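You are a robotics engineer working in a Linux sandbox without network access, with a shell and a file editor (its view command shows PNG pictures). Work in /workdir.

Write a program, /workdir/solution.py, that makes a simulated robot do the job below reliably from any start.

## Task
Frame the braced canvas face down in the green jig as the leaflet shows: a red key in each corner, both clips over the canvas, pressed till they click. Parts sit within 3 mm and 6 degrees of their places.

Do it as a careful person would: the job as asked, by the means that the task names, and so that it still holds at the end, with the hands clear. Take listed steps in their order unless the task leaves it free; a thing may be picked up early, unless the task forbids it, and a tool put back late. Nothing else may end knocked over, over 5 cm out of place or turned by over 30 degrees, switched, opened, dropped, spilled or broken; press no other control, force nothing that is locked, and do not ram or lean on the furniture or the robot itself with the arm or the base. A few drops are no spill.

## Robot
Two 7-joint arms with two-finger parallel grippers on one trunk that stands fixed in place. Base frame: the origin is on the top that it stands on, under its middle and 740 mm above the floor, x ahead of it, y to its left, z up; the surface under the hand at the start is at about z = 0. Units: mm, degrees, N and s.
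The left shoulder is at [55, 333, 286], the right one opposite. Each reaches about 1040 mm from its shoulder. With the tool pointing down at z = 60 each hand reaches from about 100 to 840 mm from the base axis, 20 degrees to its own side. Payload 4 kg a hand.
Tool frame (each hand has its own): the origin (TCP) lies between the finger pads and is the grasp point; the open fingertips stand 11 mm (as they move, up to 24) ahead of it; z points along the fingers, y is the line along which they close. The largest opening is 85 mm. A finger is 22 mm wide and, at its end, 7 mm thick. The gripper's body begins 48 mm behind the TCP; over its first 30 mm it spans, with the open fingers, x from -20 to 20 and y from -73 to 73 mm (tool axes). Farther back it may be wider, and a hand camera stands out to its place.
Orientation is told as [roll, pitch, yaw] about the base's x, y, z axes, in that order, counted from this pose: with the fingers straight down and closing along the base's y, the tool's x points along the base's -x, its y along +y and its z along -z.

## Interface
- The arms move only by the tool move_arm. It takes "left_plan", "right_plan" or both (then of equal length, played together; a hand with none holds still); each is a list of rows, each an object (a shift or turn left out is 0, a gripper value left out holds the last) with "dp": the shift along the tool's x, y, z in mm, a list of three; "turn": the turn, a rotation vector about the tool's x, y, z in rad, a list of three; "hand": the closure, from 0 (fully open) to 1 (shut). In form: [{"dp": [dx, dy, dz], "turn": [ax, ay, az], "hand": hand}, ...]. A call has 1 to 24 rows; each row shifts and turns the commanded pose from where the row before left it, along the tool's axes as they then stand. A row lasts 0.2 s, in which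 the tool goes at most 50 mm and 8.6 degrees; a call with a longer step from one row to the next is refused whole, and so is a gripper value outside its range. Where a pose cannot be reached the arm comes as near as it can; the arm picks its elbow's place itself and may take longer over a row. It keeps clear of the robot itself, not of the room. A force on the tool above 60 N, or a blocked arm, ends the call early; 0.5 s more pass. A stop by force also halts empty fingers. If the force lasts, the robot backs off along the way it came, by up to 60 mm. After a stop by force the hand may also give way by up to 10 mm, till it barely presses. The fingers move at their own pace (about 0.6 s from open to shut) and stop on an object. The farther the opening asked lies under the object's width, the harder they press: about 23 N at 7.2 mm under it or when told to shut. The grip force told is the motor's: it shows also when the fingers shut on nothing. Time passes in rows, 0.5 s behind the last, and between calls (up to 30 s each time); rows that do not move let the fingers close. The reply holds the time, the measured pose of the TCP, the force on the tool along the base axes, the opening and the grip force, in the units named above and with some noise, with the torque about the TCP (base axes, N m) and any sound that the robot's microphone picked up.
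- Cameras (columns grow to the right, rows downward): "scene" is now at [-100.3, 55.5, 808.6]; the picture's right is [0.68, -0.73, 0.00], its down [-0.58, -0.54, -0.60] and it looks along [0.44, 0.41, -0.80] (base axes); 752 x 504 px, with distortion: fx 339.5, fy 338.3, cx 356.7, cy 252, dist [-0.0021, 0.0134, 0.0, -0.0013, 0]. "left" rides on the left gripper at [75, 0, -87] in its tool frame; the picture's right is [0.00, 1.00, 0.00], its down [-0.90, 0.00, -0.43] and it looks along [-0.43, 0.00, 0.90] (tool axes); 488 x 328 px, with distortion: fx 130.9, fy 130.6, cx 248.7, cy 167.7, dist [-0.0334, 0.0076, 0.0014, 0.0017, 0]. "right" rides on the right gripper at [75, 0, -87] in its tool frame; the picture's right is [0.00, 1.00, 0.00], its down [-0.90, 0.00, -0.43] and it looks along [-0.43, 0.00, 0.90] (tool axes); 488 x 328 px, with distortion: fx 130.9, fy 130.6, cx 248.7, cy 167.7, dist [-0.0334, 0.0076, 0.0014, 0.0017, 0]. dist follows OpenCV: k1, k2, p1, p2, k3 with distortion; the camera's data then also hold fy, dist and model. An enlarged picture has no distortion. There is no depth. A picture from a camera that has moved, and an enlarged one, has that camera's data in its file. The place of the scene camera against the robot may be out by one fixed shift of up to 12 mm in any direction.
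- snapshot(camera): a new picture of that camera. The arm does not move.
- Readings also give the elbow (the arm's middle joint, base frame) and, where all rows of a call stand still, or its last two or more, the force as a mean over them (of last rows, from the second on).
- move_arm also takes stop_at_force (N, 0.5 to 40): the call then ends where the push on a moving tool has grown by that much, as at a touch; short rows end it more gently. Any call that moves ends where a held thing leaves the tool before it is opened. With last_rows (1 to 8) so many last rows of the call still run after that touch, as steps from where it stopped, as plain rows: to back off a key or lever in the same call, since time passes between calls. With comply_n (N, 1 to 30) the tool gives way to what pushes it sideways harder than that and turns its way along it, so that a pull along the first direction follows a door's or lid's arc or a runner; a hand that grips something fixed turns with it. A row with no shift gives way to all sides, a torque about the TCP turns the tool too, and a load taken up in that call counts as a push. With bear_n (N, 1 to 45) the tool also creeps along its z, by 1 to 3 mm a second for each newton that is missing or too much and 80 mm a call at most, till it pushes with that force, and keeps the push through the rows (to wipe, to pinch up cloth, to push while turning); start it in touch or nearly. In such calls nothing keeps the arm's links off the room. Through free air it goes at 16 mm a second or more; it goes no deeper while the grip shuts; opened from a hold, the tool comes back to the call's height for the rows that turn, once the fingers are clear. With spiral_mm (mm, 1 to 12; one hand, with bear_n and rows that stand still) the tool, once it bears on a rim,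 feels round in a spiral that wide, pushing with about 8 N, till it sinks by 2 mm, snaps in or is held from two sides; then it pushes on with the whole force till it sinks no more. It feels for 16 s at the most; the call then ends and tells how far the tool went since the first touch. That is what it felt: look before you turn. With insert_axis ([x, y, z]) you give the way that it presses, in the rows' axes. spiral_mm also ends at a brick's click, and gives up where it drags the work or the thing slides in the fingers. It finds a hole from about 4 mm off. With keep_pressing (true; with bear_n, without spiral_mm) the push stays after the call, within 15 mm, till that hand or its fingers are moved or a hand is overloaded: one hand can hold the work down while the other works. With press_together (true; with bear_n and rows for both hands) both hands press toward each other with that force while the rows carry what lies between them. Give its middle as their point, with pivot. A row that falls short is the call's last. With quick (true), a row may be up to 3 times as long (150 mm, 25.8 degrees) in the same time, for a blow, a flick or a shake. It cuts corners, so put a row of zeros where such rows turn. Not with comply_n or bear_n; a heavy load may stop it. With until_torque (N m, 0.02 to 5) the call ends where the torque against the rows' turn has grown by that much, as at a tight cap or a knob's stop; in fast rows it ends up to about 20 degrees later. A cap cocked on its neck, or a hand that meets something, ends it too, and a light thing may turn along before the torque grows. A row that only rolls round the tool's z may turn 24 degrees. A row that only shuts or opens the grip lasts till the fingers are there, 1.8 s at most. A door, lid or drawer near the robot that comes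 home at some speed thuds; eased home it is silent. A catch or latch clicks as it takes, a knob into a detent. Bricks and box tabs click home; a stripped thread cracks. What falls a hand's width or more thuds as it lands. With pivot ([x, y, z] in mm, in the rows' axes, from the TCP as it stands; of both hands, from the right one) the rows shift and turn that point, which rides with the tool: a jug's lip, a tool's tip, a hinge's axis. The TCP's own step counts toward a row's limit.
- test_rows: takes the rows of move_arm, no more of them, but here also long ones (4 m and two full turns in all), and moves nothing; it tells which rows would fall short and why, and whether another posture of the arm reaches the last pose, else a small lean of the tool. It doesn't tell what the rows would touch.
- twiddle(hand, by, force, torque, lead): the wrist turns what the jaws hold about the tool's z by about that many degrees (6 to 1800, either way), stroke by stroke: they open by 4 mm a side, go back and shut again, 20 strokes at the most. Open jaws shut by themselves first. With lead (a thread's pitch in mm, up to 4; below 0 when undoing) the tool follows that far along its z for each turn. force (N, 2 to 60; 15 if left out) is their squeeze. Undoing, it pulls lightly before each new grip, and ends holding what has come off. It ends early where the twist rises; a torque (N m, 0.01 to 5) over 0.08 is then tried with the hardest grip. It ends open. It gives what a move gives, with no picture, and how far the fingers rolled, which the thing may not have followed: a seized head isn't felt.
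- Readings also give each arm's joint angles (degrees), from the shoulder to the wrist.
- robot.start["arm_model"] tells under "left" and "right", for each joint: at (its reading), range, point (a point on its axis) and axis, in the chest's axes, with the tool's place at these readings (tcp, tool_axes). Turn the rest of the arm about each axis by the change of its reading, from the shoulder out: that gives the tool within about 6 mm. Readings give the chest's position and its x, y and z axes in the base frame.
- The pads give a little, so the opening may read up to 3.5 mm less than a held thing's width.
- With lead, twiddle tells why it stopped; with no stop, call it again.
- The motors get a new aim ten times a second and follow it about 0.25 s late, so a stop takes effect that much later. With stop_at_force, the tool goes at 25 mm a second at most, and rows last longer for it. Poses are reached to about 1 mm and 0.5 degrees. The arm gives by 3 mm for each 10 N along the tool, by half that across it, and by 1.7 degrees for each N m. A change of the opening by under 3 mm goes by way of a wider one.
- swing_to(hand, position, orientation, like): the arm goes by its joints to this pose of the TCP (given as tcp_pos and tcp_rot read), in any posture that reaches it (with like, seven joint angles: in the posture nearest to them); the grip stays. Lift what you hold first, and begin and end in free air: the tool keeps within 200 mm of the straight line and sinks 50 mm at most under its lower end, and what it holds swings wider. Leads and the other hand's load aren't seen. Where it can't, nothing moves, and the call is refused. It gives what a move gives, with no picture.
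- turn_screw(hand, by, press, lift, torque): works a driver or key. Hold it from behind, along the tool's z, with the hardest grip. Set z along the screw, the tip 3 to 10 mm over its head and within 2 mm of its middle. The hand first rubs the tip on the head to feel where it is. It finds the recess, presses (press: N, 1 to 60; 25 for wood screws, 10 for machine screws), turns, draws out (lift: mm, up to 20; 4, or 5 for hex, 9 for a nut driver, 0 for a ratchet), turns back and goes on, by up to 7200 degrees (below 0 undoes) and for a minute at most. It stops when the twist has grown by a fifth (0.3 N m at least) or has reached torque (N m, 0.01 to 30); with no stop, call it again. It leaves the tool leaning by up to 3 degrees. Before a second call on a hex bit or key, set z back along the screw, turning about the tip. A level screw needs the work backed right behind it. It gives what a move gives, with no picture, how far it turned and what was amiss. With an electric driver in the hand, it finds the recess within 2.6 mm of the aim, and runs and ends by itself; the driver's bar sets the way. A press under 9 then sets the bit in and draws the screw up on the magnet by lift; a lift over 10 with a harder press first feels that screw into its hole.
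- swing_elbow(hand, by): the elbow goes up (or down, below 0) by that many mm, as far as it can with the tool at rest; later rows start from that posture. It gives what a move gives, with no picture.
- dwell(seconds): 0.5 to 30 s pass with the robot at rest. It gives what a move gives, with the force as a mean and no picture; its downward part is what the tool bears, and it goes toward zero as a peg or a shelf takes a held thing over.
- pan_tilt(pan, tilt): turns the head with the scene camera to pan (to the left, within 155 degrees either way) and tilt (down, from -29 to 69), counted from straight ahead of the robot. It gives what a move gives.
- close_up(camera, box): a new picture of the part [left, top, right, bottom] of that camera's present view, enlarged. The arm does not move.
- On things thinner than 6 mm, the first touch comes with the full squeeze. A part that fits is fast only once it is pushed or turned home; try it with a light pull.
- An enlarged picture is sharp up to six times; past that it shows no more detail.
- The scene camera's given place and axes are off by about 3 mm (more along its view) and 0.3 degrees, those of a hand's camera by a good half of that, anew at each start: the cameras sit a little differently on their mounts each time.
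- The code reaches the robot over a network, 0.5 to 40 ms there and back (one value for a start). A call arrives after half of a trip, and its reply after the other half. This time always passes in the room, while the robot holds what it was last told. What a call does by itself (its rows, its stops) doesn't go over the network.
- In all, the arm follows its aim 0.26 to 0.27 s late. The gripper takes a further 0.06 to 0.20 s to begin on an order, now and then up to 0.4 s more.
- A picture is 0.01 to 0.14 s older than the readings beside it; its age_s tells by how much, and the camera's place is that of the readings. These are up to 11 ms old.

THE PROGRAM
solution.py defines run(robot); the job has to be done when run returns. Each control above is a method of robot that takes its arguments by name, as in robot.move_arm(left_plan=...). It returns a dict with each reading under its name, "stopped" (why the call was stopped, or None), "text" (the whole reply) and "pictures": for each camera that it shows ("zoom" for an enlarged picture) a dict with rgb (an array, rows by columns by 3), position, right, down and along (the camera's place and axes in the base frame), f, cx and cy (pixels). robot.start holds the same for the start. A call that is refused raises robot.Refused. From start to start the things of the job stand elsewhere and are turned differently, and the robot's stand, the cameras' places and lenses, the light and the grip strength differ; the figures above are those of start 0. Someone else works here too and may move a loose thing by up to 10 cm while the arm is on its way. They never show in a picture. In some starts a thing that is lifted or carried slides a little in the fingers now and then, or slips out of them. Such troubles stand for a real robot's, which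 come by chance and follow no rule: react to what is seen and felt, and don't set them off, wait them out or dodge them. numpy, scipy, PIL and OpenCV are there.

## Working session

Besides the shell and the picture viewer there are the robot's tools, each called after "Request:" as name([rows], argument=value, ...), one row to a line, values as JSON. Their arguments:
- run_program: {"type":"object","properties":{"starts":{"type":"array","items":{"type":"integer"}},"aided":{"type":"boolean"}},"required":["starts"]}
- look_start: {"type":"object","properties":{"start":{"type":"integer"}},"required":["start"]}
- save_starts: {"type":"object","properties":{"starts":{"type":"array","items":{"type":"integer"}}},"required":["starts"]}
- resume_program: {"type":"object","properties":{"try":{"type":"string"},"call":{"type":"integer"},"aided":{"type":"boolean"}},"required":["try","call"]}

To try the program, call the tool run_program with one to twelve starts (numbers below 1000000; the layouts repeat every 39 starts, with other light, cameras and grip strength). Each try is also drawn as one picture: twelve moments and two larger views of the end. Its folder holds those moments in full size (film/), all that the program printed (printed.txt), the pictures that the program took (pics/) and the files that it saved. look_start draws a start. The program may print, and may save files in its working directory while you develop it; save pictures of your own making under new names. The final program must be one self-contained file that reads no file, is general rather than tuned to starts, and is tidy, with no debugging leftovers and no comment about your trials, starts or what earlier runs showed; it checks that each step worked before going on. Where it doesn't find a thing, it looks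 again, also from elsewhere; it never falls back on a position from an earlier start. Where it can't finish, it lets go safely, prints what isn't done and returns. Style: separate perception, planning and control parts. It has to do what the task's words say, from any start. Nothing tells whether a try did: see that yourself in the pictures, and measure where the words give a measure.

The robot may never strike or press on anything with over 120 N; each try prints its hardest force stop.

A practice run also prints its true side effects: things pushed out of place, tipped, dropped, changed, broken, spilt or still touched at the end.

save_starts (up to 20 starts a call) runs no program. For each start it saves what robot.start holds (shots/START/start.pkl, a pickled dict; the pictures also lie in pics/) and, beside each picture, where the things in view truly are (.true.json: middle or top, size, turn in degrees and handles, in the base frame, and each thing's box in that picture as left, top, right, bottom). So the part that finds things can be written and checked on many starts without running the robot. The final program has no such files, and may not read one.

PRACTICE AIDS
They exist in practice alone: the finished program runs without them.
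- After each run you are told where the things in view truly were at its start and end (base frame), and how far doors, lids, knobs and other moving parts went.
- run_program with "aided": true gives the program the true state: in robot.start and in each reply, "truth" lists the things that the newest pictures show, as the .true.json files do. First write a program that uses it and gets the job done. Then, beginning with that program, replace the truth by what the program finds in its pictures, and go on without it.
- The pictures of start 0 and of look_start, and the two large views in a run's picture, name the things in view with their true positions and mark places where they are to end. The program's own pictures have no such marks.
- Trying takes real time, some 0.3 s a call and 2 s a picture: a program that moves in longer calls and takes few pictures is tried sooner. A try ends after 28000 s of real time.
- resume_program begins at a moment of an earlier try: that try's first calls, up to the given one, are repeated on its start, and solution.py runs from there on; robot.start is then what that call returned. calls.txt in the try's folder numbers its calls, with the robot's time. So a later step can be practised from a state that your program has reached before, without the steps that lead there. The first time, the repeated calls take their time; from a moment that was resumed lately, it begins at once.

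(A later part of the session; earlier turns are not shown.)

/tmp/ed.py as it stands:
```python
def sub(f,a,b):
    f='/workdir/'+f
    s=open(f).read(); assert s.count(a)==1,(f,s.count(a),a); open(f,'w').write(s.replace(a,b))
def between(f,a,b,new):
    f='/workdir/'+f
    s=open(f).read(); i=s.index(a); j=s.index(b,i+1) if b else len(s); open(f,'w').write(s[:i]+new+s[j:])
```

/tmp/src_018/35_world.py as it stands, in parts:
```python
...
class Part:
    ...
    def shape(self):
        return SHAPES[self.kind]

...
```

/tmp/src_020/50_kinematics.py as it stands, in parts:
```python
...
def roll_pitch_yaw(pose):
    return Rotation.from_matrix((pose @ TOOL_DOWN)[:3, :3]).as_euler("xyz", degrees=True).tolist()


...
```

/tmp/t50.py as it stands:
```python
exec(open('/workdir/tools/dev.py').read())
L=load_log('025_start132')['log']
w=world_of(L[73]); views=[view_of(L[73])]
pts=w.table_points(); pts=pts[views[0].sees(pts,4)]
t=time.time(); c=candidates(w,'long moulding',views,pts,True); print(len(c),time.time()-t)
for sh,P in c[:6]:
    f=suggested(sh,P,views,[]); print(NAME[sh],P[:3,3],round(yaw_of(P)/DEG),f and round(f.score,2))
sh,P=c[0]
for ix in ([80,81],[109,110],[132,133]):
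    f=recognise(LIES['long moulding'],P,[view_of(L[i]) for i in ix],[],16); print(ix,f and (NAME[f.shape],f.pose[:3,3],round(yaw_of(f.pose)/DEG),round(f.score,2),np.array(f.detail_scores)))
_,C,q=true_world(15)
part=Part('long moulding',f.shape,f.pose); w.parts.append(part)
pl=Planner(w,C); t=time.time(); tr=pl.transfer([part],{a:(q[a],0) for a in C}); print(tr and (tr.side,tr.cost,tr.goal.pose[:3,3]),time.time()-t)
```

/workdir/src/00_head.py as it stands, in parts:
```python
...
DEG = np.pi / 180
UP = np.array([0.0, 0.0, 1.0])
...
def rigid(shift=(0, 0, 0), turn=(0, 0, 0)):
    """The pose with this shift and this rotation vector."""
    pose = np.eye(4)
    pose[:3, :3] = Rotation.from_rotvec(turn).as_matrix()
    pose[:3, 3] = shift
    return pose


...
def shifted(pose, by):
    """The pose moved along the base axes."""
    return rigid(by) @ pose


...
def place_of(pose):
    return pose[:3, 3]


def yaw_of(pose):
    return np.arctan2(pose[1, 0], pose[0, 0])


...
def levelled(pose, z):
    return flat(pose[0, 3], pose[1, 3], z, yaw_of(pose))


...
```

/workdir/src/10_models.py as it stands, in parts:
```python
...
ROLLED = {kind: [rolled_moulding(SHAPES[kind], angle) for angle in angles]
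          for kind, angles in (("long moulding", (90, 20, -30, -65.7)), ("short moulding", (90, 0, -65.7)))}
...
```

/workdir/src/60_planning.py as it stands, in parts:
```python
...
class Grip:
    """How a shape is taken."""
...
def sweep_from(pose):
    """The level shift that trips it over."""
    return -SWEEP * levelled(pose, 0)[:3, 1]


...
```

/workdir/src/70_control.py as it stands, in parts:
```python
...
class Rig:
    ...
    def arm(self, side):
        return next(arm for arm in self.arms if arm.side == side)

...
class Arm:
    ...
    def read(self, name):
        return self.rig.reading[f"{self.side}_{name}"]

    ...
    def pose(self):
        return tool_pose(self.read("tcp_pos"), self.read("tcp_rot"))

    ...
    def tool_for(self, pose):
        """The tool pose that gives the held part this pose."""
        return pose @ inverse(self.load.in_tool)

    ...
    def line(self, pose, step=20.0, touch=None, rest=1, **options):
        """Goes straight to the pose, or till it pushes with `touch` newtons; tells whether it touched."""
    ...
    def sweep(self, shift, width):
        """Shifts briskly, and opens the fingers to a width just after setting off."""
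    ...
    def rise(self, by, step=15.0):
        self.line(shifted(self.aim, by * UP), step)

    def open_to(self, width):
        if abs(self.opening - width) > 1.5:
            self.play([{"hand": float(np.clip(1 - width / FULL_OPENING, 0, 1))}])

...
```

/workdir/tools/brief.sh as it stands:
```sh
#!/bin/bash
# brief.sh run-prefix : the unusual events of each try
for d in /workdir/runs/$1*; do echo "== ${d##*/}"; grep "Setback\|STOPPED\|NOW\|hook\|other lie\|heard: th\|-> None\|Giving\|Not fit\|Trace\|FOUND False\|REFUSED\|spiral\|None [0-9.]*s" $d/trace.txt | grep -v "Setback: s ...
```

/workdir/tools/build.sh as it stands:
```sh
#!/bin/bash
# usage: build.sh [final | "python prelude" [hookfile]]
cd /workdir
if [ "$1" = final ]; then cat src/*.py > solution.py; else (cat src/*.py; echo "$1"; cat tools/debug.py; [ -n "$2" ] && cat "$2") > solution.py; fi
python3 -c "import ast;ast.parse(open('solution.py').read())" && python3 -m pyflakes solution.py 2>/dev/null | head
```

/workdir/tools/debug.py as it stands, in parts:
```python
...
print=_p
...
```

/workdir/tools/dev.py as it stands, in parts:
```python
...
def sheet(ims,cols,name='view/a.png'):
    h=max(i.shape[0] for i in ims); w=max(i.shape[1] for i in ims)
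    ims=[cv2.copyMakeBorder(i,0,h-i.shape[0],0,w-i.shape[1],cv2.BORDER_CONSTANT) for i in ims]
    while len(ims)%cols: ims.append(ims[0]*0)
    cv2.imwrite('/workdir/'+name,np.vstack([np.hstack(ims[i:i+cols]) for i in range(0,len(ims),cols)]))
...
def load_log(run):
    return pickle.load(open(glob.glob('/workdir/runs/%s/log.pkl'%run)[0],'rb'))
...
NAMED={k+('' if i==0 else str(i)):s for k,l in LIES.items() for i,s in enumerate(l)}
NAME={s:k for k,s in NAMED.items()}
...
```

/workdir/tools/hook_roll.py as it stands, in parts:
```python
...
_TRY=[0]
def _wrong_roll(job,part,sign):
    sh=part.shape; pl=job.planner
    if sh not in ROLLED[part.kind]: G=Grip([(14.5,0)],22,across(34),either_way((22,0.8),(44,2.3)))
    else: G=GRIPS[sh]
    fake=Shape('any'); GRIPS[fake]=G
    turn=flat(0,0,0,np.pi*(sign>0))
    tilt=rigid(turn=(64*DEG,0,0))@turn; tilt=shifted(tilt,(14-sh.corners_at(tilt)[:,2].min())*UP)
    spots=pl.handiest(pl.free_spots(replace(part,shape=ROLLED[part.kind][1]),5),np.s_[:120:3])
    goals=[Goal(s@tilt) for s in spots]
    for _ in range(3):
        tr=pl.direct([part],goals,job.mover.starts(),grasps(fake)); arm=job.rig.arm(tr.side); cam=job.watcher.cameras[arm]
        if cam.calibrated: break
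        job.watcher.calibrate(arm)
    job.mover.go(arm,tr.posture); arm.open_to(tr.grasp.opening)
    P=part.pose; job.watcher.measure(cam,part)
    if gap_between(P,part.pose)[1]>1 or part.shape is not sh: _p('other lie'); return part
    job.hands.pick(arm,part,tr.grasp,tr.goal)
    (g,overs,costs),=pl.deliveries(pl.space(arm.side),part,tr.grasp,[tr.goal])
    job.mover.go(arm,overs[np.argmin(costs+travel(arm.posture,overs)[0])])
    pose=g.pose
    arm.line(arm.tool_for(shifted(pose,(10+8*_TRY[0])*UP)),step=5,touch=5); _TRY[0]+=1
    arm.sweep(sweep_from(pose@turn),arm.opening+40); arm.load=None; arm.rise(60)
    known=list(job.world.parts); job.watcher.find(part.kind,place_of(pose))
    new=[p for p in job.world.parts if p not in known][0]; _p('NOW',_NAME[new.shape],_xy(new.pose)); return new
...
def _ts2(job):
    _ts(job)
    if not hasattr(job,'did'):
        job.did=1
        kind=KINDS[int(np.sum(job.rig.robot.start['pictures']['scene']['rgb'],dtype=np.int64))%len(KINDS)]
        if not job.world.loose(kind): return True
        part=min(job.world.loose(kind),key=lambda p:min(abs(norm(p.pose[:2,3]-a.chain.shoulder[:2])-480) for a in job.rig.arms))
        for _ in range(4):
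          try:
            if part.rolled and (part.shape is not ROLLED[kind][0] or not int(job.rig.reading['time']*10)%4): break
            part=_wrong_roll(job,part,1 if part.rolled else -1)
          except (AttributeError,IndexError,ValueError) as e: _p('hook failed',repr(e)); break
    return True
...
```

```bash
cd /workdir && cat >> /tmp/t50.py <<'EOF'
print([(i,np.round(P[:3,3]).tolist(),round(yaw_of(P)/DEG)) for i,(sh,P) in enumerate(c) if NAME[sh]=='long moulding4'])
print([(o.round().tolist(),z) for o,z in NAMED['long moulding4'].plan])
EOF
timeout 400 python3 /tmp/t50.py | tail -2; cat src/30_search.py
```

```text
[(9, [194.0, 713.0, 0.0], 69), (10, [176.0, 716.0, 0.0], -111), (16, [200.0, 695.0, 0.0], 76), (21, [182.0, 731.0, 0.0], -111), (23, [182.0, 686.0, 0.0], 69)]
[([[-124.0, -2.0], [124.0, -2.0]], 38.5), ([[-124.0, 18.0], [124.0, 18.0]], 33.0)]


# ======================================================================================
# Perception, part 2: searching the table from above
# ======================================================================================

class Chart:
    """A grid over a level area, onto which views are laid."""

    def __init__(self, frame, low, high, cell):
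        self.frame, self.cell = frame @ flat(*low), cell
        self.size = np.ceil(np.subtract(high, low) / cell).astype(int)

    def points(self, cells, z):
        return apply(self.frame, at_height(np.asarray(cells) * self.cell, z))

    def laid(self, view, image, z):
        """The image of a view as seen from above at height z, and how much each cell of it counts."""
        to_camera = inverse(view.pose) @ self.frame @ flat(0, 0, z) @ np.diag([self.cell, self.cell, 1, 1])
        lens = np.array([(view.focal[0], 0, view.centre[0]), (0, view.focal[1], view.centre[1]), (0, 0, 1)])
        coarse = np.maximum(self.size // 6, 2)
        axes = [(np.arange(n) + 0.5) * size / n - 0.5 for n, size in zip(coarse, self.size)]
        points = self.points(np.stack(np.meshgrid(*axes), -1).reshape(-1, 2), z)
        seen = view.sees(points, border=3)
        if not seen.any():
            return None, None
        detail = self.cell * view.focal[0] / norm(points - view.eye)
        blur = 0.4 * np.median(detail[seen])
        image = cv2.warpPerspective(cv2.GaussianBlur(image, (0, 0), blur), lens @ to_camera[:3, [0, 1, 3]],
                                    tuple(self.size), flags=cv2.INTER_LINEAR | cv2.WARP_INVERSE_MAP,
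                                    borderMode=cv2.BORDER_REPLICATE)
        weight = (seen * np.minimum(detail, 1) ** 2).reshape(coarse[::-1]).astype(np.float32)
        return image.reshape(*self.size[::-1], -1), cv2.resize(weight, tuple(self.size))

    def edges(self, views, cue, z, blur):
        """The edge field of all views together, as complex numbers."""
        total, weights = np.zeros((*self.size[::-1], 2), np.float32), np.float32(1e-3)
        for view in views:
            image, weight = self.laid(view, view.cue(cue), z)
            if image is not None:
                x, y, w, h = cv2.boundingRect((weight > 0).astype(np.uint8))
                part = np.s_[y:y + h, x:x + w]
                total[part] += weight[part][..., None] * edge_field(image[part], blur, weight[part] > 0)
                weights = weights + weight
        return (total[..., 0] + 1j * total[..., 1]) / weights

    def matches(self, shape, views, count, z=0.0):
        """The level poses, best first, at which the shape's plan agrees with the edges in the views."""
        radius = max(norm(outline).max() for outline, _ in shape.plan)
        padded = [fft.next_fast_len(int(n + radius / self.cell)) for n in self.size[::-1]]
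        layers = {}
        for outline, height in shape.plan:
            layers.setdefault(height, []).append(along_outline(outline, self.cell))
        layers = [(fft.fft2(self.edges(views, shape.cue, z + height, 1.2), padded), *np.hstack(parts))
                  for height, parts in layers.items()]
        total = sum(len(places) for _, places, _ in layers)
        best, best_yaw = np.full(padded, -1, np.float32), np.zeros(padded, np.float32)
        for yaw in np.linspace(0, shape.period, int(shape.period * radius / self.cell / 2.5), endpoint=False):
            spectrum = 0
            for edges, places, directions in layers:
                cells, stencil = places * np.exp(1j * yaw) / self.cell, np.zeros(padded, np.complex64)
                np.add.at(stencil, (np.round(cells.imag).astype(int), np.round(cells.real).astype(int)),
                          -(directions * np.exp(1j * yaw)) ** 2)
                spectrum = spectrum + edges * fft.fft2(stencil).conj()
            score = fft.ifft2(spectrum).real / total
            best_yaw[score > best] = yaw
            best = np.maximum(best, score)
        return self.peaks(best[:self.size[1], :self.size[0]].copy(), best_yaw, radius, count, z)

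    def peaks(self, scores, yaws, radius, count, z):
        """(score, pose) of the best cells. Each one lowers those in line with it, which share its long edges."""
        found = []
        for _ in range(count):
            row, column = np.unravel_index(np.argmax(scores), scores.shape)
            pose = flat(column * self.cell, row * self.cell, z, yaws[row, column])
            found.append((float(scores[row, column]), self.frame @ pose))
            ends = (apply(pose, [(-radius, 0, 0), (radius, 0, 0)])[:, :2] / self.cell).astype(int).tolist()
            scores[cv2.line(np.zeros(scores.shape, np.uint8), *ends, 1, int(24 / self.cell)) > 0] *= 0.8
            cv2.circle(scores, (int(column), int(row)), int(16 / self.cell), -1, -1)
        return found


def along_outline(outline, spacing):
    """Places and directions along a closed outline, as complex numbers."""
    ring = np.r_[outline, outline[:1]] @ [1, 1j]
    run = np.r_[0, np.cumsum(np.abs(np.diff(ring)))]
    at = np.arange(spacing / 2, run[-1], spacing)
    sides = np.diff(ring)[np.searchsorted(run, at) - 1]
    return np.array([np.interp(at, run, ring), sides / np.abs(sides)])
```

```bash
cd /workdir && cat > /tmp/e.py <<'EOF'
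exec(open('/tmp/ed.py').read())
sub('tools/hook_roll.py',"64*DEG","48*DEG")
sub('tools/hook_roll.py',"""    arm.line(arm.tool_for(shifted(pose,(10+8*_TRY[0])*UP)),step=5,touch=5); _TRY[0]+=1
    arm.sweep(sweep_from(pose@turn),arm.opening+40); arm.load=None; arm.rise(60)
""","""    arm.line(arm.tool_for(shifted(pose,(60+25*_TRY[0])*UP)),step=15); _TRY[0]+=1
    arm.line(rigid(place_of(arm.aim),14*DEG*levelled(pose@turn,0)[:3,0])@shifted(arm.aim,-place_of(arm.aim)))
    arm.open_to(85); arm.load=None; arm.rise(20)
""")
sub('tools/hook_roll.py',"if part.rolled and (part.shape is not ROLLED[kind][0] or not int(job.rig.reading['time']*10)%4): break","if part.rolled: break")
sub('tools/hook_roll.py',"1 if part.rolled else -1)","(-1,1)[int(job.rig.reading['time']*10)%2])")
sub('tools/hook_roll.py',"Grip([(14.5,0)]","Grip([(11,0)]")
sub('tools/hook_roll.py',"ROLLED[part.kind][1]),5)","ROLLED[part.kind][1]),20)")
EOF
python3 /tmp/e.py; tools/build.sh "LIMIT=1000; STOP_AFTER='key'; KINDS=['long moulding','long moulding','short moulding']" tools/hook_roll.py
```

```text
(no output)
```

Request:
run_program(starts=[119,120,124,125,128,132,135,136])

```text
start 119: the program ran to its end; ended at 427 s after 230 calls; force stops 0; side effects: none; picture: runs/026_start119/film.png
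truly, at the start (base frame, mm): long frame moulding middle [311.0, 500.0, 15.0], turned 2.0 degrees; butterfly key middle [511.0, 729.0, 8.0], turned -85.0 degrees; short frame moulding middle [154.0, 140.0, 11.0], turned 143.0 degrees; butterfly key middle [379.0, 606.0, 8.0], turned 24.0 degrees; long frame moulding middle [106.0, 612.0, 15.0], turned 166.0 degrees; butterfly key middle [132.0, 517.0, 8.0], turned -126.0 degrees; short frame moulding middle [275.0, 16.0, 11.0], turned 180.0 degrees; butterfly key middle [320.0, 793.0, 8.0], turned 57.0 degrees; braced canvas middle [259.0, -100.0, 8.0], turned -9.0 degrees; canvas clip middle [482.0, 575.0, 8.0], turned -170.0 degrees; canvas clip middle [277.0, 654.0, 8.0], turned 62.0 degrees; picture frame leaflet middle [563.0, 298.0, 133.0], turned -93.0 degrees
truly, at the end (base frame, mm): long frame moulding middle [217.0, 299.0, 27.0], turned -90.0 degrees; short frame moulding middle [295.0, 404.0, 23.0], turned -180.0 degrees; butterfly key middle [379.0, 606.0, 8.0], turned 24.0 degrees; long frame moulding middle [373.0, 299.0, 27.0], turned 90.0 degrees; butterfly key middle [132.0, 517.0, 8.0], turned -126.0 degrees; short frame moulding middle [295.0, 196.0, 23.0], turned 0.0 degrees; butterfly key middle [320.0, 793.0, 8.0], turned 57.0 degrees; braced canvas middle [258.0, -100.0, 8.0], turned -9.0 degrees; canvas clip middle [482.0, 575.0, 8.0], turned -170.0 degrees; canvas clip middle [277.0, 654.0, 8.0], turned 62.0 degrees; picture frame leaflet middle [563.0, 298.0, 133.0], turned -93.0 degrees
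[ 427|230] END real 693 cpu 144 pics 102 fitted 4

start 120: the program ran to its end; ended at 348 s after 182 calls; force stops 0; side effects: none; picture: runs/026_start120/film.png
truly, at the start (base frame, mm): long frame moulding middle [302.0, 198.0, 15.0], turned -14.0 degrees; butterfly key middle [265.0, 489.0, 8.0], turned 46.0 degrees; short frame moulding middle [380.0, -176.0, 11.0], turned -178.0 degrees; long frame moulding middle [300.0, 283.0, 15.0], turned 0.0 degrees; butterfly key middle [135.0, 87.0, 8.0], turned 164.0 degrees; short frame moulding middle [321.0, -249.0, 11.0], turned -174.0 degrees; butterfly key middle [297.0, 408.0, 8.0], turned 65.0 degrees; braced canvas middle [327.0, -420.0, 8.0], turned 9.0 degrees; canvas clip middle [135.0, 341.0, 8.0], turned -154.0 degrees; canvas clip middle [376.0, 434.0, 8.0], turned 20.0 degrees; picture frame leaflet middle [605.0, -46.0, 133.0], turned -88.0 degrees
truly, at the end (base frame, mm): long frame moulding middle [217.0, 0.0, 27.0], turned -90.0 degrees; butterfly key middle [265.0, 489.0, 8.0], turned 46.0 degrees; short frame moulding middle [296.0, -104.0, 23.0], turned 0.0 degrees; long frame moulding middle [374.0, -1.0, 27.0], turned 90.0 degrees; short frame moulding middle [296.0, 103.0, 23.0], turned -180.0 degrees; butterfly key middle [297.0, 408.0, 8.0], turned 65.0 degrees; braced canvas middle [327.0, -420.0, 8.0], turned 9.0 degrees; canvas clip middle [376.0, 434.0, 8.0], turned 20.0 degrees; picture frame leaflet middle [605.0, -46.0, 133.0], turned -88.0 degrees
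[ 348|182] END real 562 cpu 108 pics 86 fitted 4

start 124: the program ran to its end; ended at 460 s after 222 calls; force stops 0; side effects: none; picture: runs/026_start124/film.png
truly, at the start (base frame, mm): long frame moulding middle [266.0, 95.0, 15.0], turned 1.0 degrees; butterfly key middle [275.0, 329.0, 8.0], turned 109.0 degrees; short frame moulding middle [235.0, -294.0, 11.0], turned -177.0 degrees; butterfly key middle [89.0, 167.0, 8.0], turned -104.0 degrees; long frame moulding middle [308.0, 192.0, 15.0], turned -2.0 degrees; butterfly key middle [195.0, 268.0, 8.0], turned 89.0 degrees; short frame moulding middle [362.0, -390.0, 11.0], turned -7.0 degrees; butterfly key middle [353.0, 280.0, 8.0], turned -146.0 degrees; braced canvas middle [238.0, -517.0, 8.0], turned 4.0 degrees; canvas clip middle [12.0, 179.0, 8.0], turned -30.0 degrees; canvas clip middle [438.0, 269.0, 8.0], turned 27.0 degrees; picture frame leaflet middle [587.0, -25.0, 133.0], turned -86.0 degrees; grooved post middle [264.0, -769.0, 79.0], turned 180.0 degrees; square pot rim middle [230.0, -663.0, 9.0], turned -90.0 degrees; grooved post middle [206.0, -769.0, 79.0], turned 180.0 degrees; grooved post middle [264.0, -827.0, 79.0], turned 180.0 degrees
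truly, at the end (base frame, mm): long frame moulding middle [374.0, -100.0, 27.0], turned 90.0 degrees; butterfly key middle [275.0, 329.0, 8.0], turned 109.0 degrees; short frame moulding middle [296.0, 4.0, 23.0], turned 180.0 degrees; butterfly key middle [89.0, 167.0, 8.0], turned -104.0 degrees; long frame moulding middle [217.0, -100.0, 27.0], turned -90.0 degrees; butterfly key middle [195.0, 268.0, 8.0], turned 89.0 degrees; short frame moulding middle [295.0, -204.0, 23.0], turned 0.0 degrees; butterfly key middle [353.0, 280.0, 8.0], turned -146.0 degrees; braced canvas middle [238.0, -517.0, 8.0], turned 4.0 degrees; canvas clip middle [12.0, 179.0, 8.0], turned -30.0 degrees; canvas clip middle [438.0, 269.0, 8.0], turned 27.0 degrees; picture frame leaflet middle [587.0, -25.0, 133.0], turned -86.0 degrees
[ 460|222] END real 797 cpu 174 pics 109 fitted 4

start 125: the program ran to its end; ended at 425 s after 209 calls; force stops 0; side effects: none; picture: runs/026_start125/film.png
truly, at the start (base frame, mm): long frame moulding middle [300.0, 105.0, 15.0], turned 0.0 degrees; butterfly key middle [433.0, 236.0, 8.0], turned 127.0 degrees; short frame moulding middle [277.0, -293.0, 11.0], turned -173.0 degrees; butterfly key middle [442.0, 339.0, 8.0], turned 159.0 degrees; long frame moulding middle [240.0, 209.0, 15.0], turned 0.0 degrees; butterfly key middle [129.0, 281.0, 8.0], turned 30.0 degrees; short frame moulding middle [372.0, -386.0, 11.0], turned 180.0 degrees; butterfly key middle [319.0, 55.0, 8.0], turned 176.0 degrees; braced canvas middle [218.0, -523.0, 8.0], turned -1.0 degrees; canvas clip middle [224.0, 352.0, 8.0], turned 0.0 degrees; canvas clip middle [286.0, 361.0, 8.0], turned 6.0 degrees; picture frame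 leaflet middle [572.0, -49.0, 133.0], turned -94.0 degrees; square pot rim middle [230.0, -663.0, 9.0], turned -90.0 degrees; grooved post middle [264.0, -769.0, 79.0], turned 180.0 degrees
truly, at the end (base frame, mm): long frame moulding middle [374.0, -100.0, 27.0], turned 90.0 degrees; butterfly key middle [433.0, 236.0, 8.0], turned 127.0 degrees; short frame moulding middle [295.0, 3.0, 23.0], turned -180.0 degrees; butterfly key middle [442.0, 339.0, 8.0], turned 159.0 degrees; long frame moulding middle [216.0, -101.0, 27.0], turned -90.0 degrees; butterfly key middle [129.0, 281.0, 8.0], turned 30.0 degrees; short frame moulding middle [295.0, -204.0, 23.0], turned 0.0 degrees; butterfly key middle [319.0, 55.0, 8.0], turned 176.0 degrees; braced canvas middle [218.0, -523.0, 8.0], turned -1.0 degrees; canvas clip middle [224.0, 352.0, 8.0], turned 0.0 degrees; canvas clip middle [286.0, 361.0, 8.0], turned 6.0 degrees; picture frame leaflet middle [572.0, -49.0, 133.0], turned -94.0 degrees
[ 425|209] END real 679 cpu 139 pics 96 fitted 4

start 128: the program ran to its end; ended at 252 s after 144 calls; force stops 0; side effects: none; picture: runs/026_start128/film.png
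truly, at the start (base frame, mm): long frame moulding middle [301.0, 105.0, 15.0], turned 173.0 degrees; butterfly key middle [214.0, 377.0, 8.0], turned -57.0 degrees; short frame moulding middle [267.0, -277.0, 11.0], turned 179.0 degrees; butterfly key middle [96.0, 128.0, 8.0], turned 114.0 degrees; long frame moulding middle [324.0, 231.0, 15.0], turned -12.0 degrees; butterfly key middle [440.0, -10.0, 8.0], turned -115.0 degrees; short frame moulding middle [265.0, -345.0, 11.0], turned -180.0 degrees; butterfly key middle [352.0, 329.0, 8.0], turned 131.0 degrees; braced canvas middle [324.0, -510.0, 8.0], turned 173.0 degrees; canvas clip middle [259.0, 434.0, 8.0], turned -72.0 degrees; canvas clip middle [161.0, 343.0, 8.0], turned 135.0 degrees; picture frame leaflet middle [579.0, 5.0, 133.0], turned -95.0 degrees; square pot rim middle [230.0, -663.0, 9.0], turned -90.0 degrees; grooved post middle [264.0, -769.0, 79.0], turned 180.0 degrees
truly, at the end (base frame, mm): long frame moulding middle [373.0, -100.0, 27.0], turned 90.0 degrees; butterfly key middle [214.0, 377.0, 8.0], turned -57.0 degrees; short frame moulding middle [294.0, -203.0, 23.0], turned 0.0 degrees; butterfly key middle [96.0, 128.0, 8.0], turned 114.0 degrees; long frame moulding middle [217.0, -99.0, 27.0], turned -90.0 degrees; butterfly key middle [440.0, -10.0, 8.0], turned -115.0 degrees; short frame moulding middle [296.0, 4.0, 23.0], turned -180.0 degrees; butterfly key middle [352.0, 329.0, 8.0], turned 131.0 degrees; braced canvas middle [324.0, -510.0, 8.0], turned 173.0 degrees; canvas clip middle [259.0, 434.0, 8.0], turned -72.0 degrees; canvas clip middle [161.0, 343.0, 8.0], turned 135.0 degrees; picture frame leaflet middle [579.0, 5.0, 133.0], turned -95.0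 degrees
[ 252|144] END real 442 cpu 96 pics 79 fitted 4

start 132: the program ran to its end; ended at 285 s after 166 calls; force stops 0; side effects: none; picture: runs/026_start132/film.png
truly, at the start (base frame, mm): long frame moulding middle [195.0, 518.0, 15.0], turned -4.0 degrees; butterfly key middle [147.0, 613.0, 8.0], turned 49.0 degrees; short frame moulding middle [100.0, 110.0, 11.0], turned -9.0 degrees; long frame moulding middle [300.0, 583.0, 15.0], turned 0.0 degrees; butterfly key middle [67.0, 700.0, 8.0], turned 87.0 degrees; short frame moulding middle [177.0, 20.0, 11.0], turned 3.0 degrees; butterfly key middle [466.0, 681.0, 8.0], turned 39.0 degrees; braced canvas middle [203.0, -98.0, 8.0], turned 10.0 degrees; canvas clip middle [66.0, 627.0, 8.0], turned 130.0 degrees; canvas clip middle [289.0, 734.0, 8.0], turned -12.0 degrees; picture frame leaflet middle [536.0, 219.0, 133.0], turned -97.0 degrees; square pot rim middle [230.0, -263.0, 9.0], turned -90.0 degrees; grooved post middle [264.0, -369.0, 79.0], turned 180.0 degrees
truly, at the end (base frame, mm): long frame moulding middle [217.0, 300.0, 27.0], turned -90.0 degrees; butterfly key middle [147.0, 613.0, 8.0], turned 49.0 degrees; short frame moulding middle [295.0, 403.0, 23.0], turned 180.0 degrees; long frame moulding middle [374.0, 299.0, 27.0], turned 90.0 degrees; butterfly key middle [67.0, 700.0, 8.0], turned 87.0 degrees; short frame moulding middle [296.0, 196.0, 23.0], turned 0.0 degrees; braced canvas middle [203.0, -98.0, 8.0], turned 10.0 degrees; canvas clip middle [66.0, 627.0, 8.0], turned 130.0 degrees; canvas clip middle [289.0, 734.0, 8.0], turned -12.0 degrees; picture frame leaflet middle [536.0, 220.0, 133.0], turned -97.0 degrees
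[ 285|166] END real 489 cpu 90 pics 87 fitted 4

start 135: the program ran to its end; ended at 421 s after 238 calls; force stops 0; side effects: none; picture: runs/026_start135/film.png
truly, at the start (base frame, mm): long frame moulding middle [508.0, 356.0, 15.0], turned -44.0 degrees; butterfly key middle [381.0, 509.0, 8.0], turned 142.0 degrees; short frame moulding middle [187.0, 111.0, 11.0], turned 136.0 degrees; butterfly key middle [645.0, 403.0, 8.0], turned -47.0 degrees; long frame moulding middle [558.0, 411.0, 15.0], turned -43.0 degrees; butterfly key middle [670.0, 589.0, 8.0], turned -171.0 degrees; short frame moulding middle [138.0, -20.0, 11.0], turned 138.0 degrees; butterfly key middle [566.0, 578.0, 8.0], turned 177.0 degrees; braced canvas middle [103.0, -139.0, 8.0], turned -46.0 degrees; canvas clip middle [227.0, 398.0, 8.0], turned 91.0 degrees; canvas clip middle [437.0, 637.0, 8.0], turned -157.0 degrees; picture frame leaflet middle [561.0, 60.0, 133.0], turned -138.0 degrees
truly, at the end (base frame, mm): long frame moulding middle [406.0, 160.0, 27.0], turned 45.0 degrees; butterfly key middle [381.0, 509.0, 8.0], turned 142.0 degrees; short frame moulding middle [278.0, 142.0, 23.0], turned -45.0 degrees; long frame moulding middle [295.0, 271.0, 27.0], turned -135.0 degrees; butterfly key middle [670.0, 589.0, 8.0], turned -171.0 degrees; short frame moulding middle [424.0, 289.0, 23.0], turned 135.0 degrees; butterfly key middle [566.0, 578.0, 8.0], turned 177.0 degrees; braced canvas middle [103.0, -139.0, 8.0], turned -46.0 degrees; canvas clip middle [227.0, 398.0, 8.0], turned 91.0 degrees; canvas clip middle [437.0, 637.0, 8.0], turned -157.0 degrees; picture frame leaflet middle [561.0, 60.0, 133.0], turned -138.0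 degrees
[ 421|238] END real 728 cpu 148 pics 108 fitted 4

start 136: the program ran to its end; ended at 441 s after 210 calls; force stops 0; side effects: none; picture: runs/026_start136/film.png
truly, at the start (base frame, mm): long frame moulding middle [295.0, 111.0, 15.0], turned 1.0 degrees; butterfly key middle [280.0, 60.0, 8.0], turned -148.0 degrees; short frame moulding middle [385.0, -312.0, 11.0], turned 179.0 degrees; butterfly key middle [68.0, 179.0, 8.0], turned -111.0 degrees; long frame moulding middle [244.0, 186.0, 15.0], turned -3.0 degrees; butterfly key middle [193.0, 400.0, 8.0], turned 157.0 degrees; short frame moulding middle [326.0, -381.0, 11.0], turned 180.0 degrees; butterfly key middle [176.0, 267.0, 8.0], turned -178.0 degrees; braced canvas middle [307.0, -507.0, 8.0], turned 170.0 degrees; canvas clip middle [117.0, -14.0, 8.0], turned 62.0 degrees; canvas clip middle [461.0, 306.0, 8.0], turned -33.0 degrees; picture frame leaflet middle [609.0, -30.0, 133.0], turned -88.0 degrees; square pot rim middle [230.0, -663.0, 9.0], turned -90.0 degrees; grooved post middle [264.0, -769.0, 79.0], turned 180.0 degrees
truly, at the end (base frame, mm): long frame moulding middle [374.0, -101.0, 27.0], turned 90.0 degrees; butterfly key middle [280.0, 60.0, 8.0], turned -148.0 degrees; short frame moulding middle [296.0, 4.0, 23.0], turned -180.0 degrees; butterfly key middle [68.0, 179.0, 8.0], turned -111.0 degrees; long frame moulding middle [216.0, -100.0, 27.0], turned -90.0 degrees; butterfly key middle [193.0, 400.0, 8.0], turned 157.0 degrees; short frame moulding middle [294.0, -204.0, 23.0], turned 0.0 degrees; butterfly key middle [176.0, 267.0, 8.0], turned -178.0 degrees; braced canvas middle [307.0, -507.0, 8.0], turned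 170.0 degrees; canvas clip middle [117.0, -14.0, 8.0], turned 62.0 degrees; canvas clip middle [461.0, 306.0, 8.0], turned -33.0 degrees; picture frame leaflet middle [609.0, -14.0, 133.0], turned -89.0 degrees
[ 177| 86] REFUSED swing_to was refused: it found no way there; nothing moved
[ 177| 86] REFUSED swing_to was refused: it found no way there; nothing moved
[ 441|208] END real 767 cpu 180 pics 98 fitted 4
```

```bash
cd /workdir; tools/brief.sh 026 | cut -c1-140; grep -h "^\[.*room" runs/026_start136/trace.txt runs/025_start13[46]/trace.txt; grep -A1 REFUSED runs/026_start136/trace.txt | cut -c1-400
```

```text
== 026_start119
[ 137| 77] NOW short m (433 0 0|-128.0)
[ 184| 94]     heard: thud
[ 185| 96] NOW short m2 (14 756 0|89.7)
[ 246|136] PLAN short m2 left (14 756 0|89.7) -> None (78 755 31|90 t61) lean 0 gc 0.0
[ 300|158] PLAN short m1 left (115 756 0|89.2) -> None (158 555 22|90 t50) lean 0 gc 0.0
== 026_start120
[ 114| 61] NOW short m1 (534 483 0|-146.5)
[ 212|116] PLAN short m1 left (534 483 0|-146.5) -> None (404 226 22|134 t50) lean 0 gc 0.0
== 026_start124
[ 126| 74] NOW long m (622 -411 0|-46.0)
[ 187| 89]     heard: thud
[ 228|111] NOW long m1 (653 270 0|-133.1)
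[ 228|111] PLAN long m1 left (653 270 0|-133.1) -> None (643 368 22|-90 t50) lean 0 gc 0.8
== 026_start125
[ 123| 67] NOW short m2 (605 -441 0|179.4)
[ 166| 85] Setback: a long m did not go into its place
[ 212|120] PLAN short m2 right (605 -441 0|179.4) -> None (484 -359 31|-44 t61) lean 0 gc 0.0
[ 270|142] PLAN short m1 right (466 -378 0|-44.9) -> None (2 158 22|90 t50) lean 0 gc 0.0
== 026_start128
[  79| 39] Setback: the fingers came down on something at a long m
[  84| 48] Setback: a long m is not where it was seen
== 026_start132
[  78| 46] hook failed AttributeError("'NoneType' object has no attribute 'side'")
[ 180|112] PLAN short m right (102 105 0|-8.6) -> None (359 36 0|-44.8) lean 0 gc 0.0
[ 209|125] PLAN short m right (102 105 0|-8.6) -> None (359 36 0|-44.8) lean 0 gc 0.0
== 026_start135
[ 107| 63]     heard: thud
[ 108| 67] NOW long m (862 299 0|46.8)
[ 108| 67] hook failed AttributeError("'NoneType' object has no attribute 'side'")
[ 127| 77] Setback: the fingers closed to 0 mm at a long m
[ 130| 82] Setback: a long m is not where it was seen
[ 195|106] PLAN long m left (862 299 0|46.8) -> None (834 310 0|46.8) lean 24 gc 2.0
[ 216|114] Setback: the fingers found no long m to draw along
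[ 217|115] PLAN long m left (862 299 0|46.9) -> None (835 310 0|46.9) lean 24 gc 2.0
[ 232|122] Setback: the fingers found no long m to draw along
[ 234|123] PLAN long m left (862 298 0|46.9) -> None (834 310 0|46.9) lean 24 gc 2.0
[ 249|130] Setback: the fingers found no long m to draw along
[ 250|131] PLAN long m left (863 299 0|47.0) -> None (836 310 0|47.0) lean 24 gc 2.0
[ 265|138] Setback: the fingers found no long m to draw along
[ 266|139] PLAN long m left (864 298 0|47.0) -> None (836 310 0|47.0) lean 24 gc 2.0
[ 284|148] PLAN long m left (836 310 0|47.0) -> None (297 -98 0|90.2) lean 12 gc 4.3
== 026_start136
[ 130| 76] NOW long m2 (552 -449 0|133.8)
[ 130| 76] PLAN long m2 right (552 -449 0|133.8) -> None (603 -400 24|-44 t43) lean 0 gc 0.0
[ 177| 86] REFUSED swing_to was refused: it found no way there; nothing moved
[ 177| 86] REFUSED swing_to was refused: it found no way there; nothing moved
[ 220| 97] PLAN long m1 right (581 -423 0|-44.7) -> None (282 359 22|45 t50) lean 0 gc 0.8
[   0|  2] room (294.9 -107.6 0.0|-90.2) leaf (517.3 -41.9 0.0|-87.7) -600 444 -372 dz 2.7
[   0|  2] room (296.0 -52.8 0.0|-90.1) leaf (488.7 -102.9 0.0|-96.7) -600 444 -372 dz 2.5
[   0|  2] room (294.9 -107.6 0.0|-90.2) leaf (517.3 -41.9 0.0|-87.7) -600 444 -372 dz 2.7
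[ 177| 86] REFUSED swing_to was refused: it found no way there; nothing moved
[ 177| 86]   from [array([ -7.8,  -8. ,   1.3,  62. ,   0.7, 100.1,  -0.5]), array([-12.9,  38.4,   1. ,  89.8,  -0.7,  51.9, -31.8])] {'hand': array('right', dtype='<U5'), 'position': array([ 556.7, -419. ,  174.5]), 'orientation': array([ 22.7, -29.8,  14.5]), 'like': array([ -46.7,   35.3,  -22.4,  100. ,  -33.4,   47.2, -107.6])}
--
[ 177| 86] REFUSED swing_to was refused: it found no way there; nothing moved
[ 177| 86]   from [array([ -7.8,  -8. ,   1.3,  62. ,   0.7, 100.1,  -0.5]), array([-12.9,  38.4,   1. ,  89.8,  -0.7,  51.9, -31.8])] {'hand': array('right', dtype='<U5'), 'position': array([ 573.7, -438.8,  188.1]), 'orientation': array([ 19.5, -30.1,  -7.1]), 'like': array([ -46.4,   28.5,  -24.6,  108.8,  -37.1,   28.5, -124.9])}
```

```bash
cd /workdir && ls runs/025_start134 runs/025_start134/film; cat runs/025_start134/printed.txt | head; grep "PLAN\|NOW\|FITTED" runs/025_start134/trace.txt runs/026_start136/trace.txt | cut -c1-170
```

```text
runs/025_start134:
calls.txt
film
film.png
log.pkl
pics
printed.txt
solution.py
trace.txt

runs/025_start134/film:
00_0s.png
01_18s.png
02_42s.png
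03_61s.png
04_86s.png
05_99s.png
06_136s.png
07_152s.png
08_174s.png
09_194s.png
10_230s.png
11_252s.png
[ 252|142] END real 439 cpu 81 pics 66 fitted 4
runs/025_start134/trace.txt:[ 108| 51] NOW long moulding (482.8 326.9 0.0|0.1)
runs/025_start134/trace.txt:[ 108| 51] PLAN long moulding left (482.8 326.9 0.0|0.1) -> 0 (213.6 -50.4 12.0|-90.1) lean 0 gc 0.0 open 52 cost 0.8 1.2s
runs/025_start134/trace.txt:[ 160| 72] FITTED long moulding 0 (-0.3 0.2 0.0|-0.2) 39
runs/025_start134/trace.txt:[ 160| 72] PLAN long moulding left (273.8 225.4 0.0|-0.3) -> 1 (376.6 -50.6 12.0|89.9) lean -12 gc 0.7 open 52 cost 2.0 1.1s
runs/025_start134/trace.txt:[ 194| 95] FITTED long moulding 1 (-0.4 -0.6 0.0|0.0) 49
runs/025_start134/trace.txt:[ 194| 95] PLAN short moulding left (112.6 -185.0 0.0|-42.4) -> 1 (295.0 -157.4 12.0|-0.1) lean 0 gc 0.0 open 52 cost 0.6 1.0s
runs/025_start134/trace.txt:[ 221|118] FITTED short moulding 1 (0.1 -0.2 0.0|-0.3) 57
runs/025_start134/trace.txt:[ 221|118] PLAN short moulding left (290.7 -324.2 0.0|-175.5) -> 0 (295.2 56.4 12.0|179.9) lean 0 gc 0.0 open 52 cost 1.1 0.6s
runs/025_start134/trace.txt:[ 252|142] FITTED short moulding 0 (-0.3 -0.3 0.0|-0.1) 65
runs/026_start136/trace.txt:[ 130| 76] NOW long moulding2 (552.9 -449.3 0.0|133.8)
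runs/026_start136/trace.txt:[ 130| 76] PLAN long moulding2 right (552.9 -449.3 0.0|133.8) -> None (603.2 -400.0 24.1|-44.9 t43) lean 0 gc 0.0 open 59 cost 1.6 3.0s
runs/026_start136/trace.txt:[ 220| 97] PLAN long moulding1 right (581.6 -423.0 0.0|-44.7) -> None (282.4 359.7 22.4|45.1 t50) lean 0 gc 0.8 open 40 cost 2.1 6.5s
runs/026_start136/trace.txt:[ 293|117] PLAN long moulding right (243.7 182.6 0.0|-2.7) -> 0 (213.4 -100.4 12.0|-89.9) lean 0 gc 0.0 open 52 cost 1.4 1.4s
runs/026_start136/trace.txt:[ 343|138] FITTED long moulding 0 (-0.3 -0.5 0.0|0.0) 72
runs/026_start136/trace.txt:[ 343|138] PLAN long moulding right (305.0 337.8 0.0|-135.0) -> 1 (376.4 -100.2 12.0|90.1) lean 12 gc 0.7 open 52 cost 2.1 0.8s
runs/026_start136/trace.txt:[ 373|157] FITTED long moulding 1 (-0.5 -0.9 0.0|0.1) 79
runs/026_start136/trace.txt:[ 373|157] PLAN short moulding right (384.8 -308.2 0.0|179.6) -> 0 (294.8 6.6 12.0|-179.9) lean 0 gc 0.0 open 52 cost 1.2 1.0s
runs/026_start136/trace.txt:[ 409|183] FITTED short moulding 0 (-0.4 -0.6 0.0|0.2) 89
runs/026_start136/trace.txt:[ 409|183] PLAN short moulding right (324.8 -378.0 0.0|179.7) -> 1 (295.0 -207.2 12.0|0.1) lean 0 gc 0.0 open 52 cost 2.3 0.3s
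runs/026_start136/trace.txt:[ 441|208] FITTED short moulding 1 (-0.3 -0.6 0.0|0.1) 97
```

View /workdir/runs/025_start134/film.png

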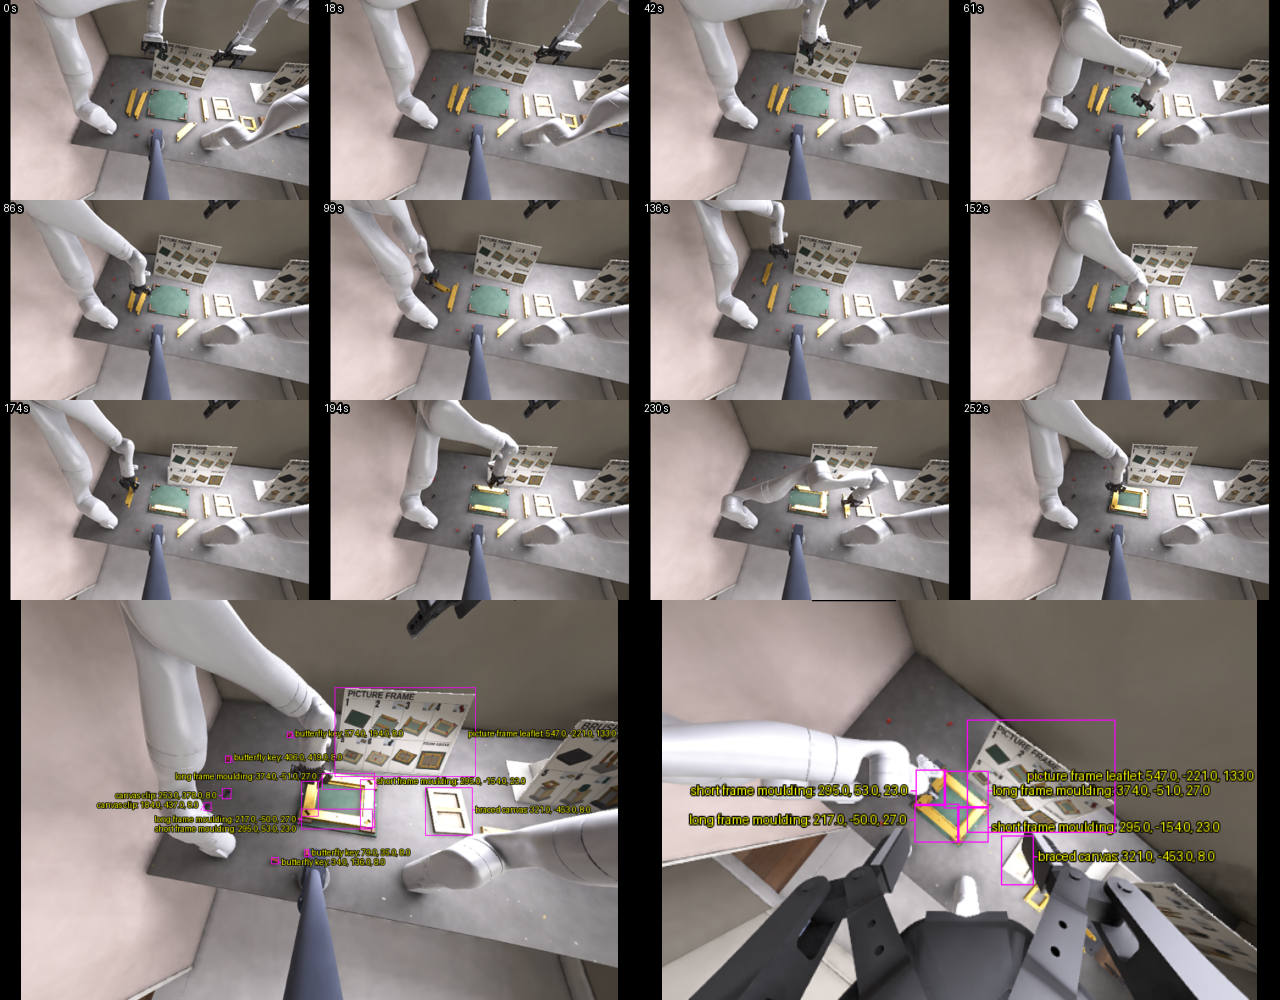

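```bash
cd /workdir && sed -n '/NOW long/,/FITTED/p' runs/025_start134/trace.txt | cut -c1-190; sed -n '50,66p' runs/025_start134/calls.txt | tr '\n' ';'; cat > /tmp/t51.py <<'EOF'
exec(open('/workdir/tools/dev.py').read())
L=load_log('025_start134')['log']
for i in range(28,40):
    e=L[i]; print(i,e['cam'],e['n'],None if e['tool'] is None else (e['tool'][:3,3],np.array(roll_pitch_yaw(e['tool']))))
ims=[cv2.imread('runs/025_start134/film/'+n) for n in ('06_136s.png','07_152s.png','08_174s.png')]
print(ims[0].shape); h,w=ims[0].shape[:2]
sheet([cv2.resize(im[int(h*.1):int(h*.7),int(w*.25):int(w*.85)],None,fx=1.3,fy=1.3) for im in ims],3)
EOF
timeout 100 python3 /tmp/t51.py
```

```text
[ 108| 51] NOW long moulding (482.8 326.9 0.0|0.1)
[ 108| 51] hook failed AttributeError("'NoneType' object has no attribute 'side'")
[ 108| 51] PLAN long moulding left (482.8 326.9 0.0|0.1) -> 0 (213.6 -50.4 12.0|-90.1) lean 0 gc 0.0 open 52 cost 0.8 1.2s
[ 139| 57]   rec long moulding OK (483.3 327.8 -0.5|0.1) d (0.5 0.9 -0.5|-0.0) 0.95:0.83 0.81  [32, 33, 34]
[ 144| 60]   grip 33.8 F 24 err [-0.   0.1  0.1]
[ 150| 64]   inhand long moulding 0.81:0.77 (0.0 0.2 1.1|0.1 -0.3 -0.6) [35, 36]
[ 157| 67]   lower left -1.2 part-seat (-0.2 0.1 -1.2|0.0 0.1 -0.1) F [0.6 0.6 0.8]
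[ 160| 72]   rec long moulding OK (213.9 -50.1 11.6|-90.3) d (-0.3 0.2 -0.4|-0.2) 0.91:0.81  [37, 38, 39]
[ 160| 72] FITTED long moulding 0 (-0.3 0.2 0.0|-0.2) 39
50 108.5 s close_up;51 126.3 s close_up;52 136.1 s swing_to;53 137.6 s swing_to;54 138.7 s move_arm;55 138.7 s close_up;56 138.8 s close_up;57 138.8 s close_up;58 140.6 s move_arm;59 143.0 s move_arm;60 144.1 s move_arm;61 145.8 s move_arm;62 149.6 s swing_to;63 149.6 s close_up;64 149.7 s close_up;65 152.5 s move_arm;66 153.3 s swing_to;28 left 39 (array([262. , 150.1, 112. ]), array([ -0.2,   0. , 171.5]))
29 left 40 (array([262. , 150.1, 112. ]), array([ -0.2,   0. , 171.5]))
30 left 50 (array([483.5, 290.6, 117.3]), array([-63.8,   0. , 180. ]))
31 left 51 (array([483.5, 290.6, 117.3]), array([-63.8,   0. , 180. ]))
32 left 55 (array([482.5, 327. , 106.9]), array([   0. ,    0.2, -179.9]))
33 left 56 (array([482.5, 327. , 106.9]), array([   0. ,    0.2, -179.9]))
34 left 57 (array([482.5, 327. , 106.9]), array([   0. ,    0.2, -179.9]))
35 left 63 (array([213.9, -50.9, 107.7]), array([ 0.3,  0. , 90. ]))
36 left 64 (array([213.9, -50.9, 107.7]), array([ 0.3,  0. , 90. ]))
37 left 70 (array([213.3, -51.5, 108.3]), array([ 0.1,  0.3, 89.3]))
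38 left 71 (array([213.3, -51.5, 108.3]), array([ 0.1,  0.3, 89.3]))
39 left 72 (array([213.3, -51.5, 108.3]), array([ 0.1,  0.3, 89.3]))
(400, 640, 3)
```

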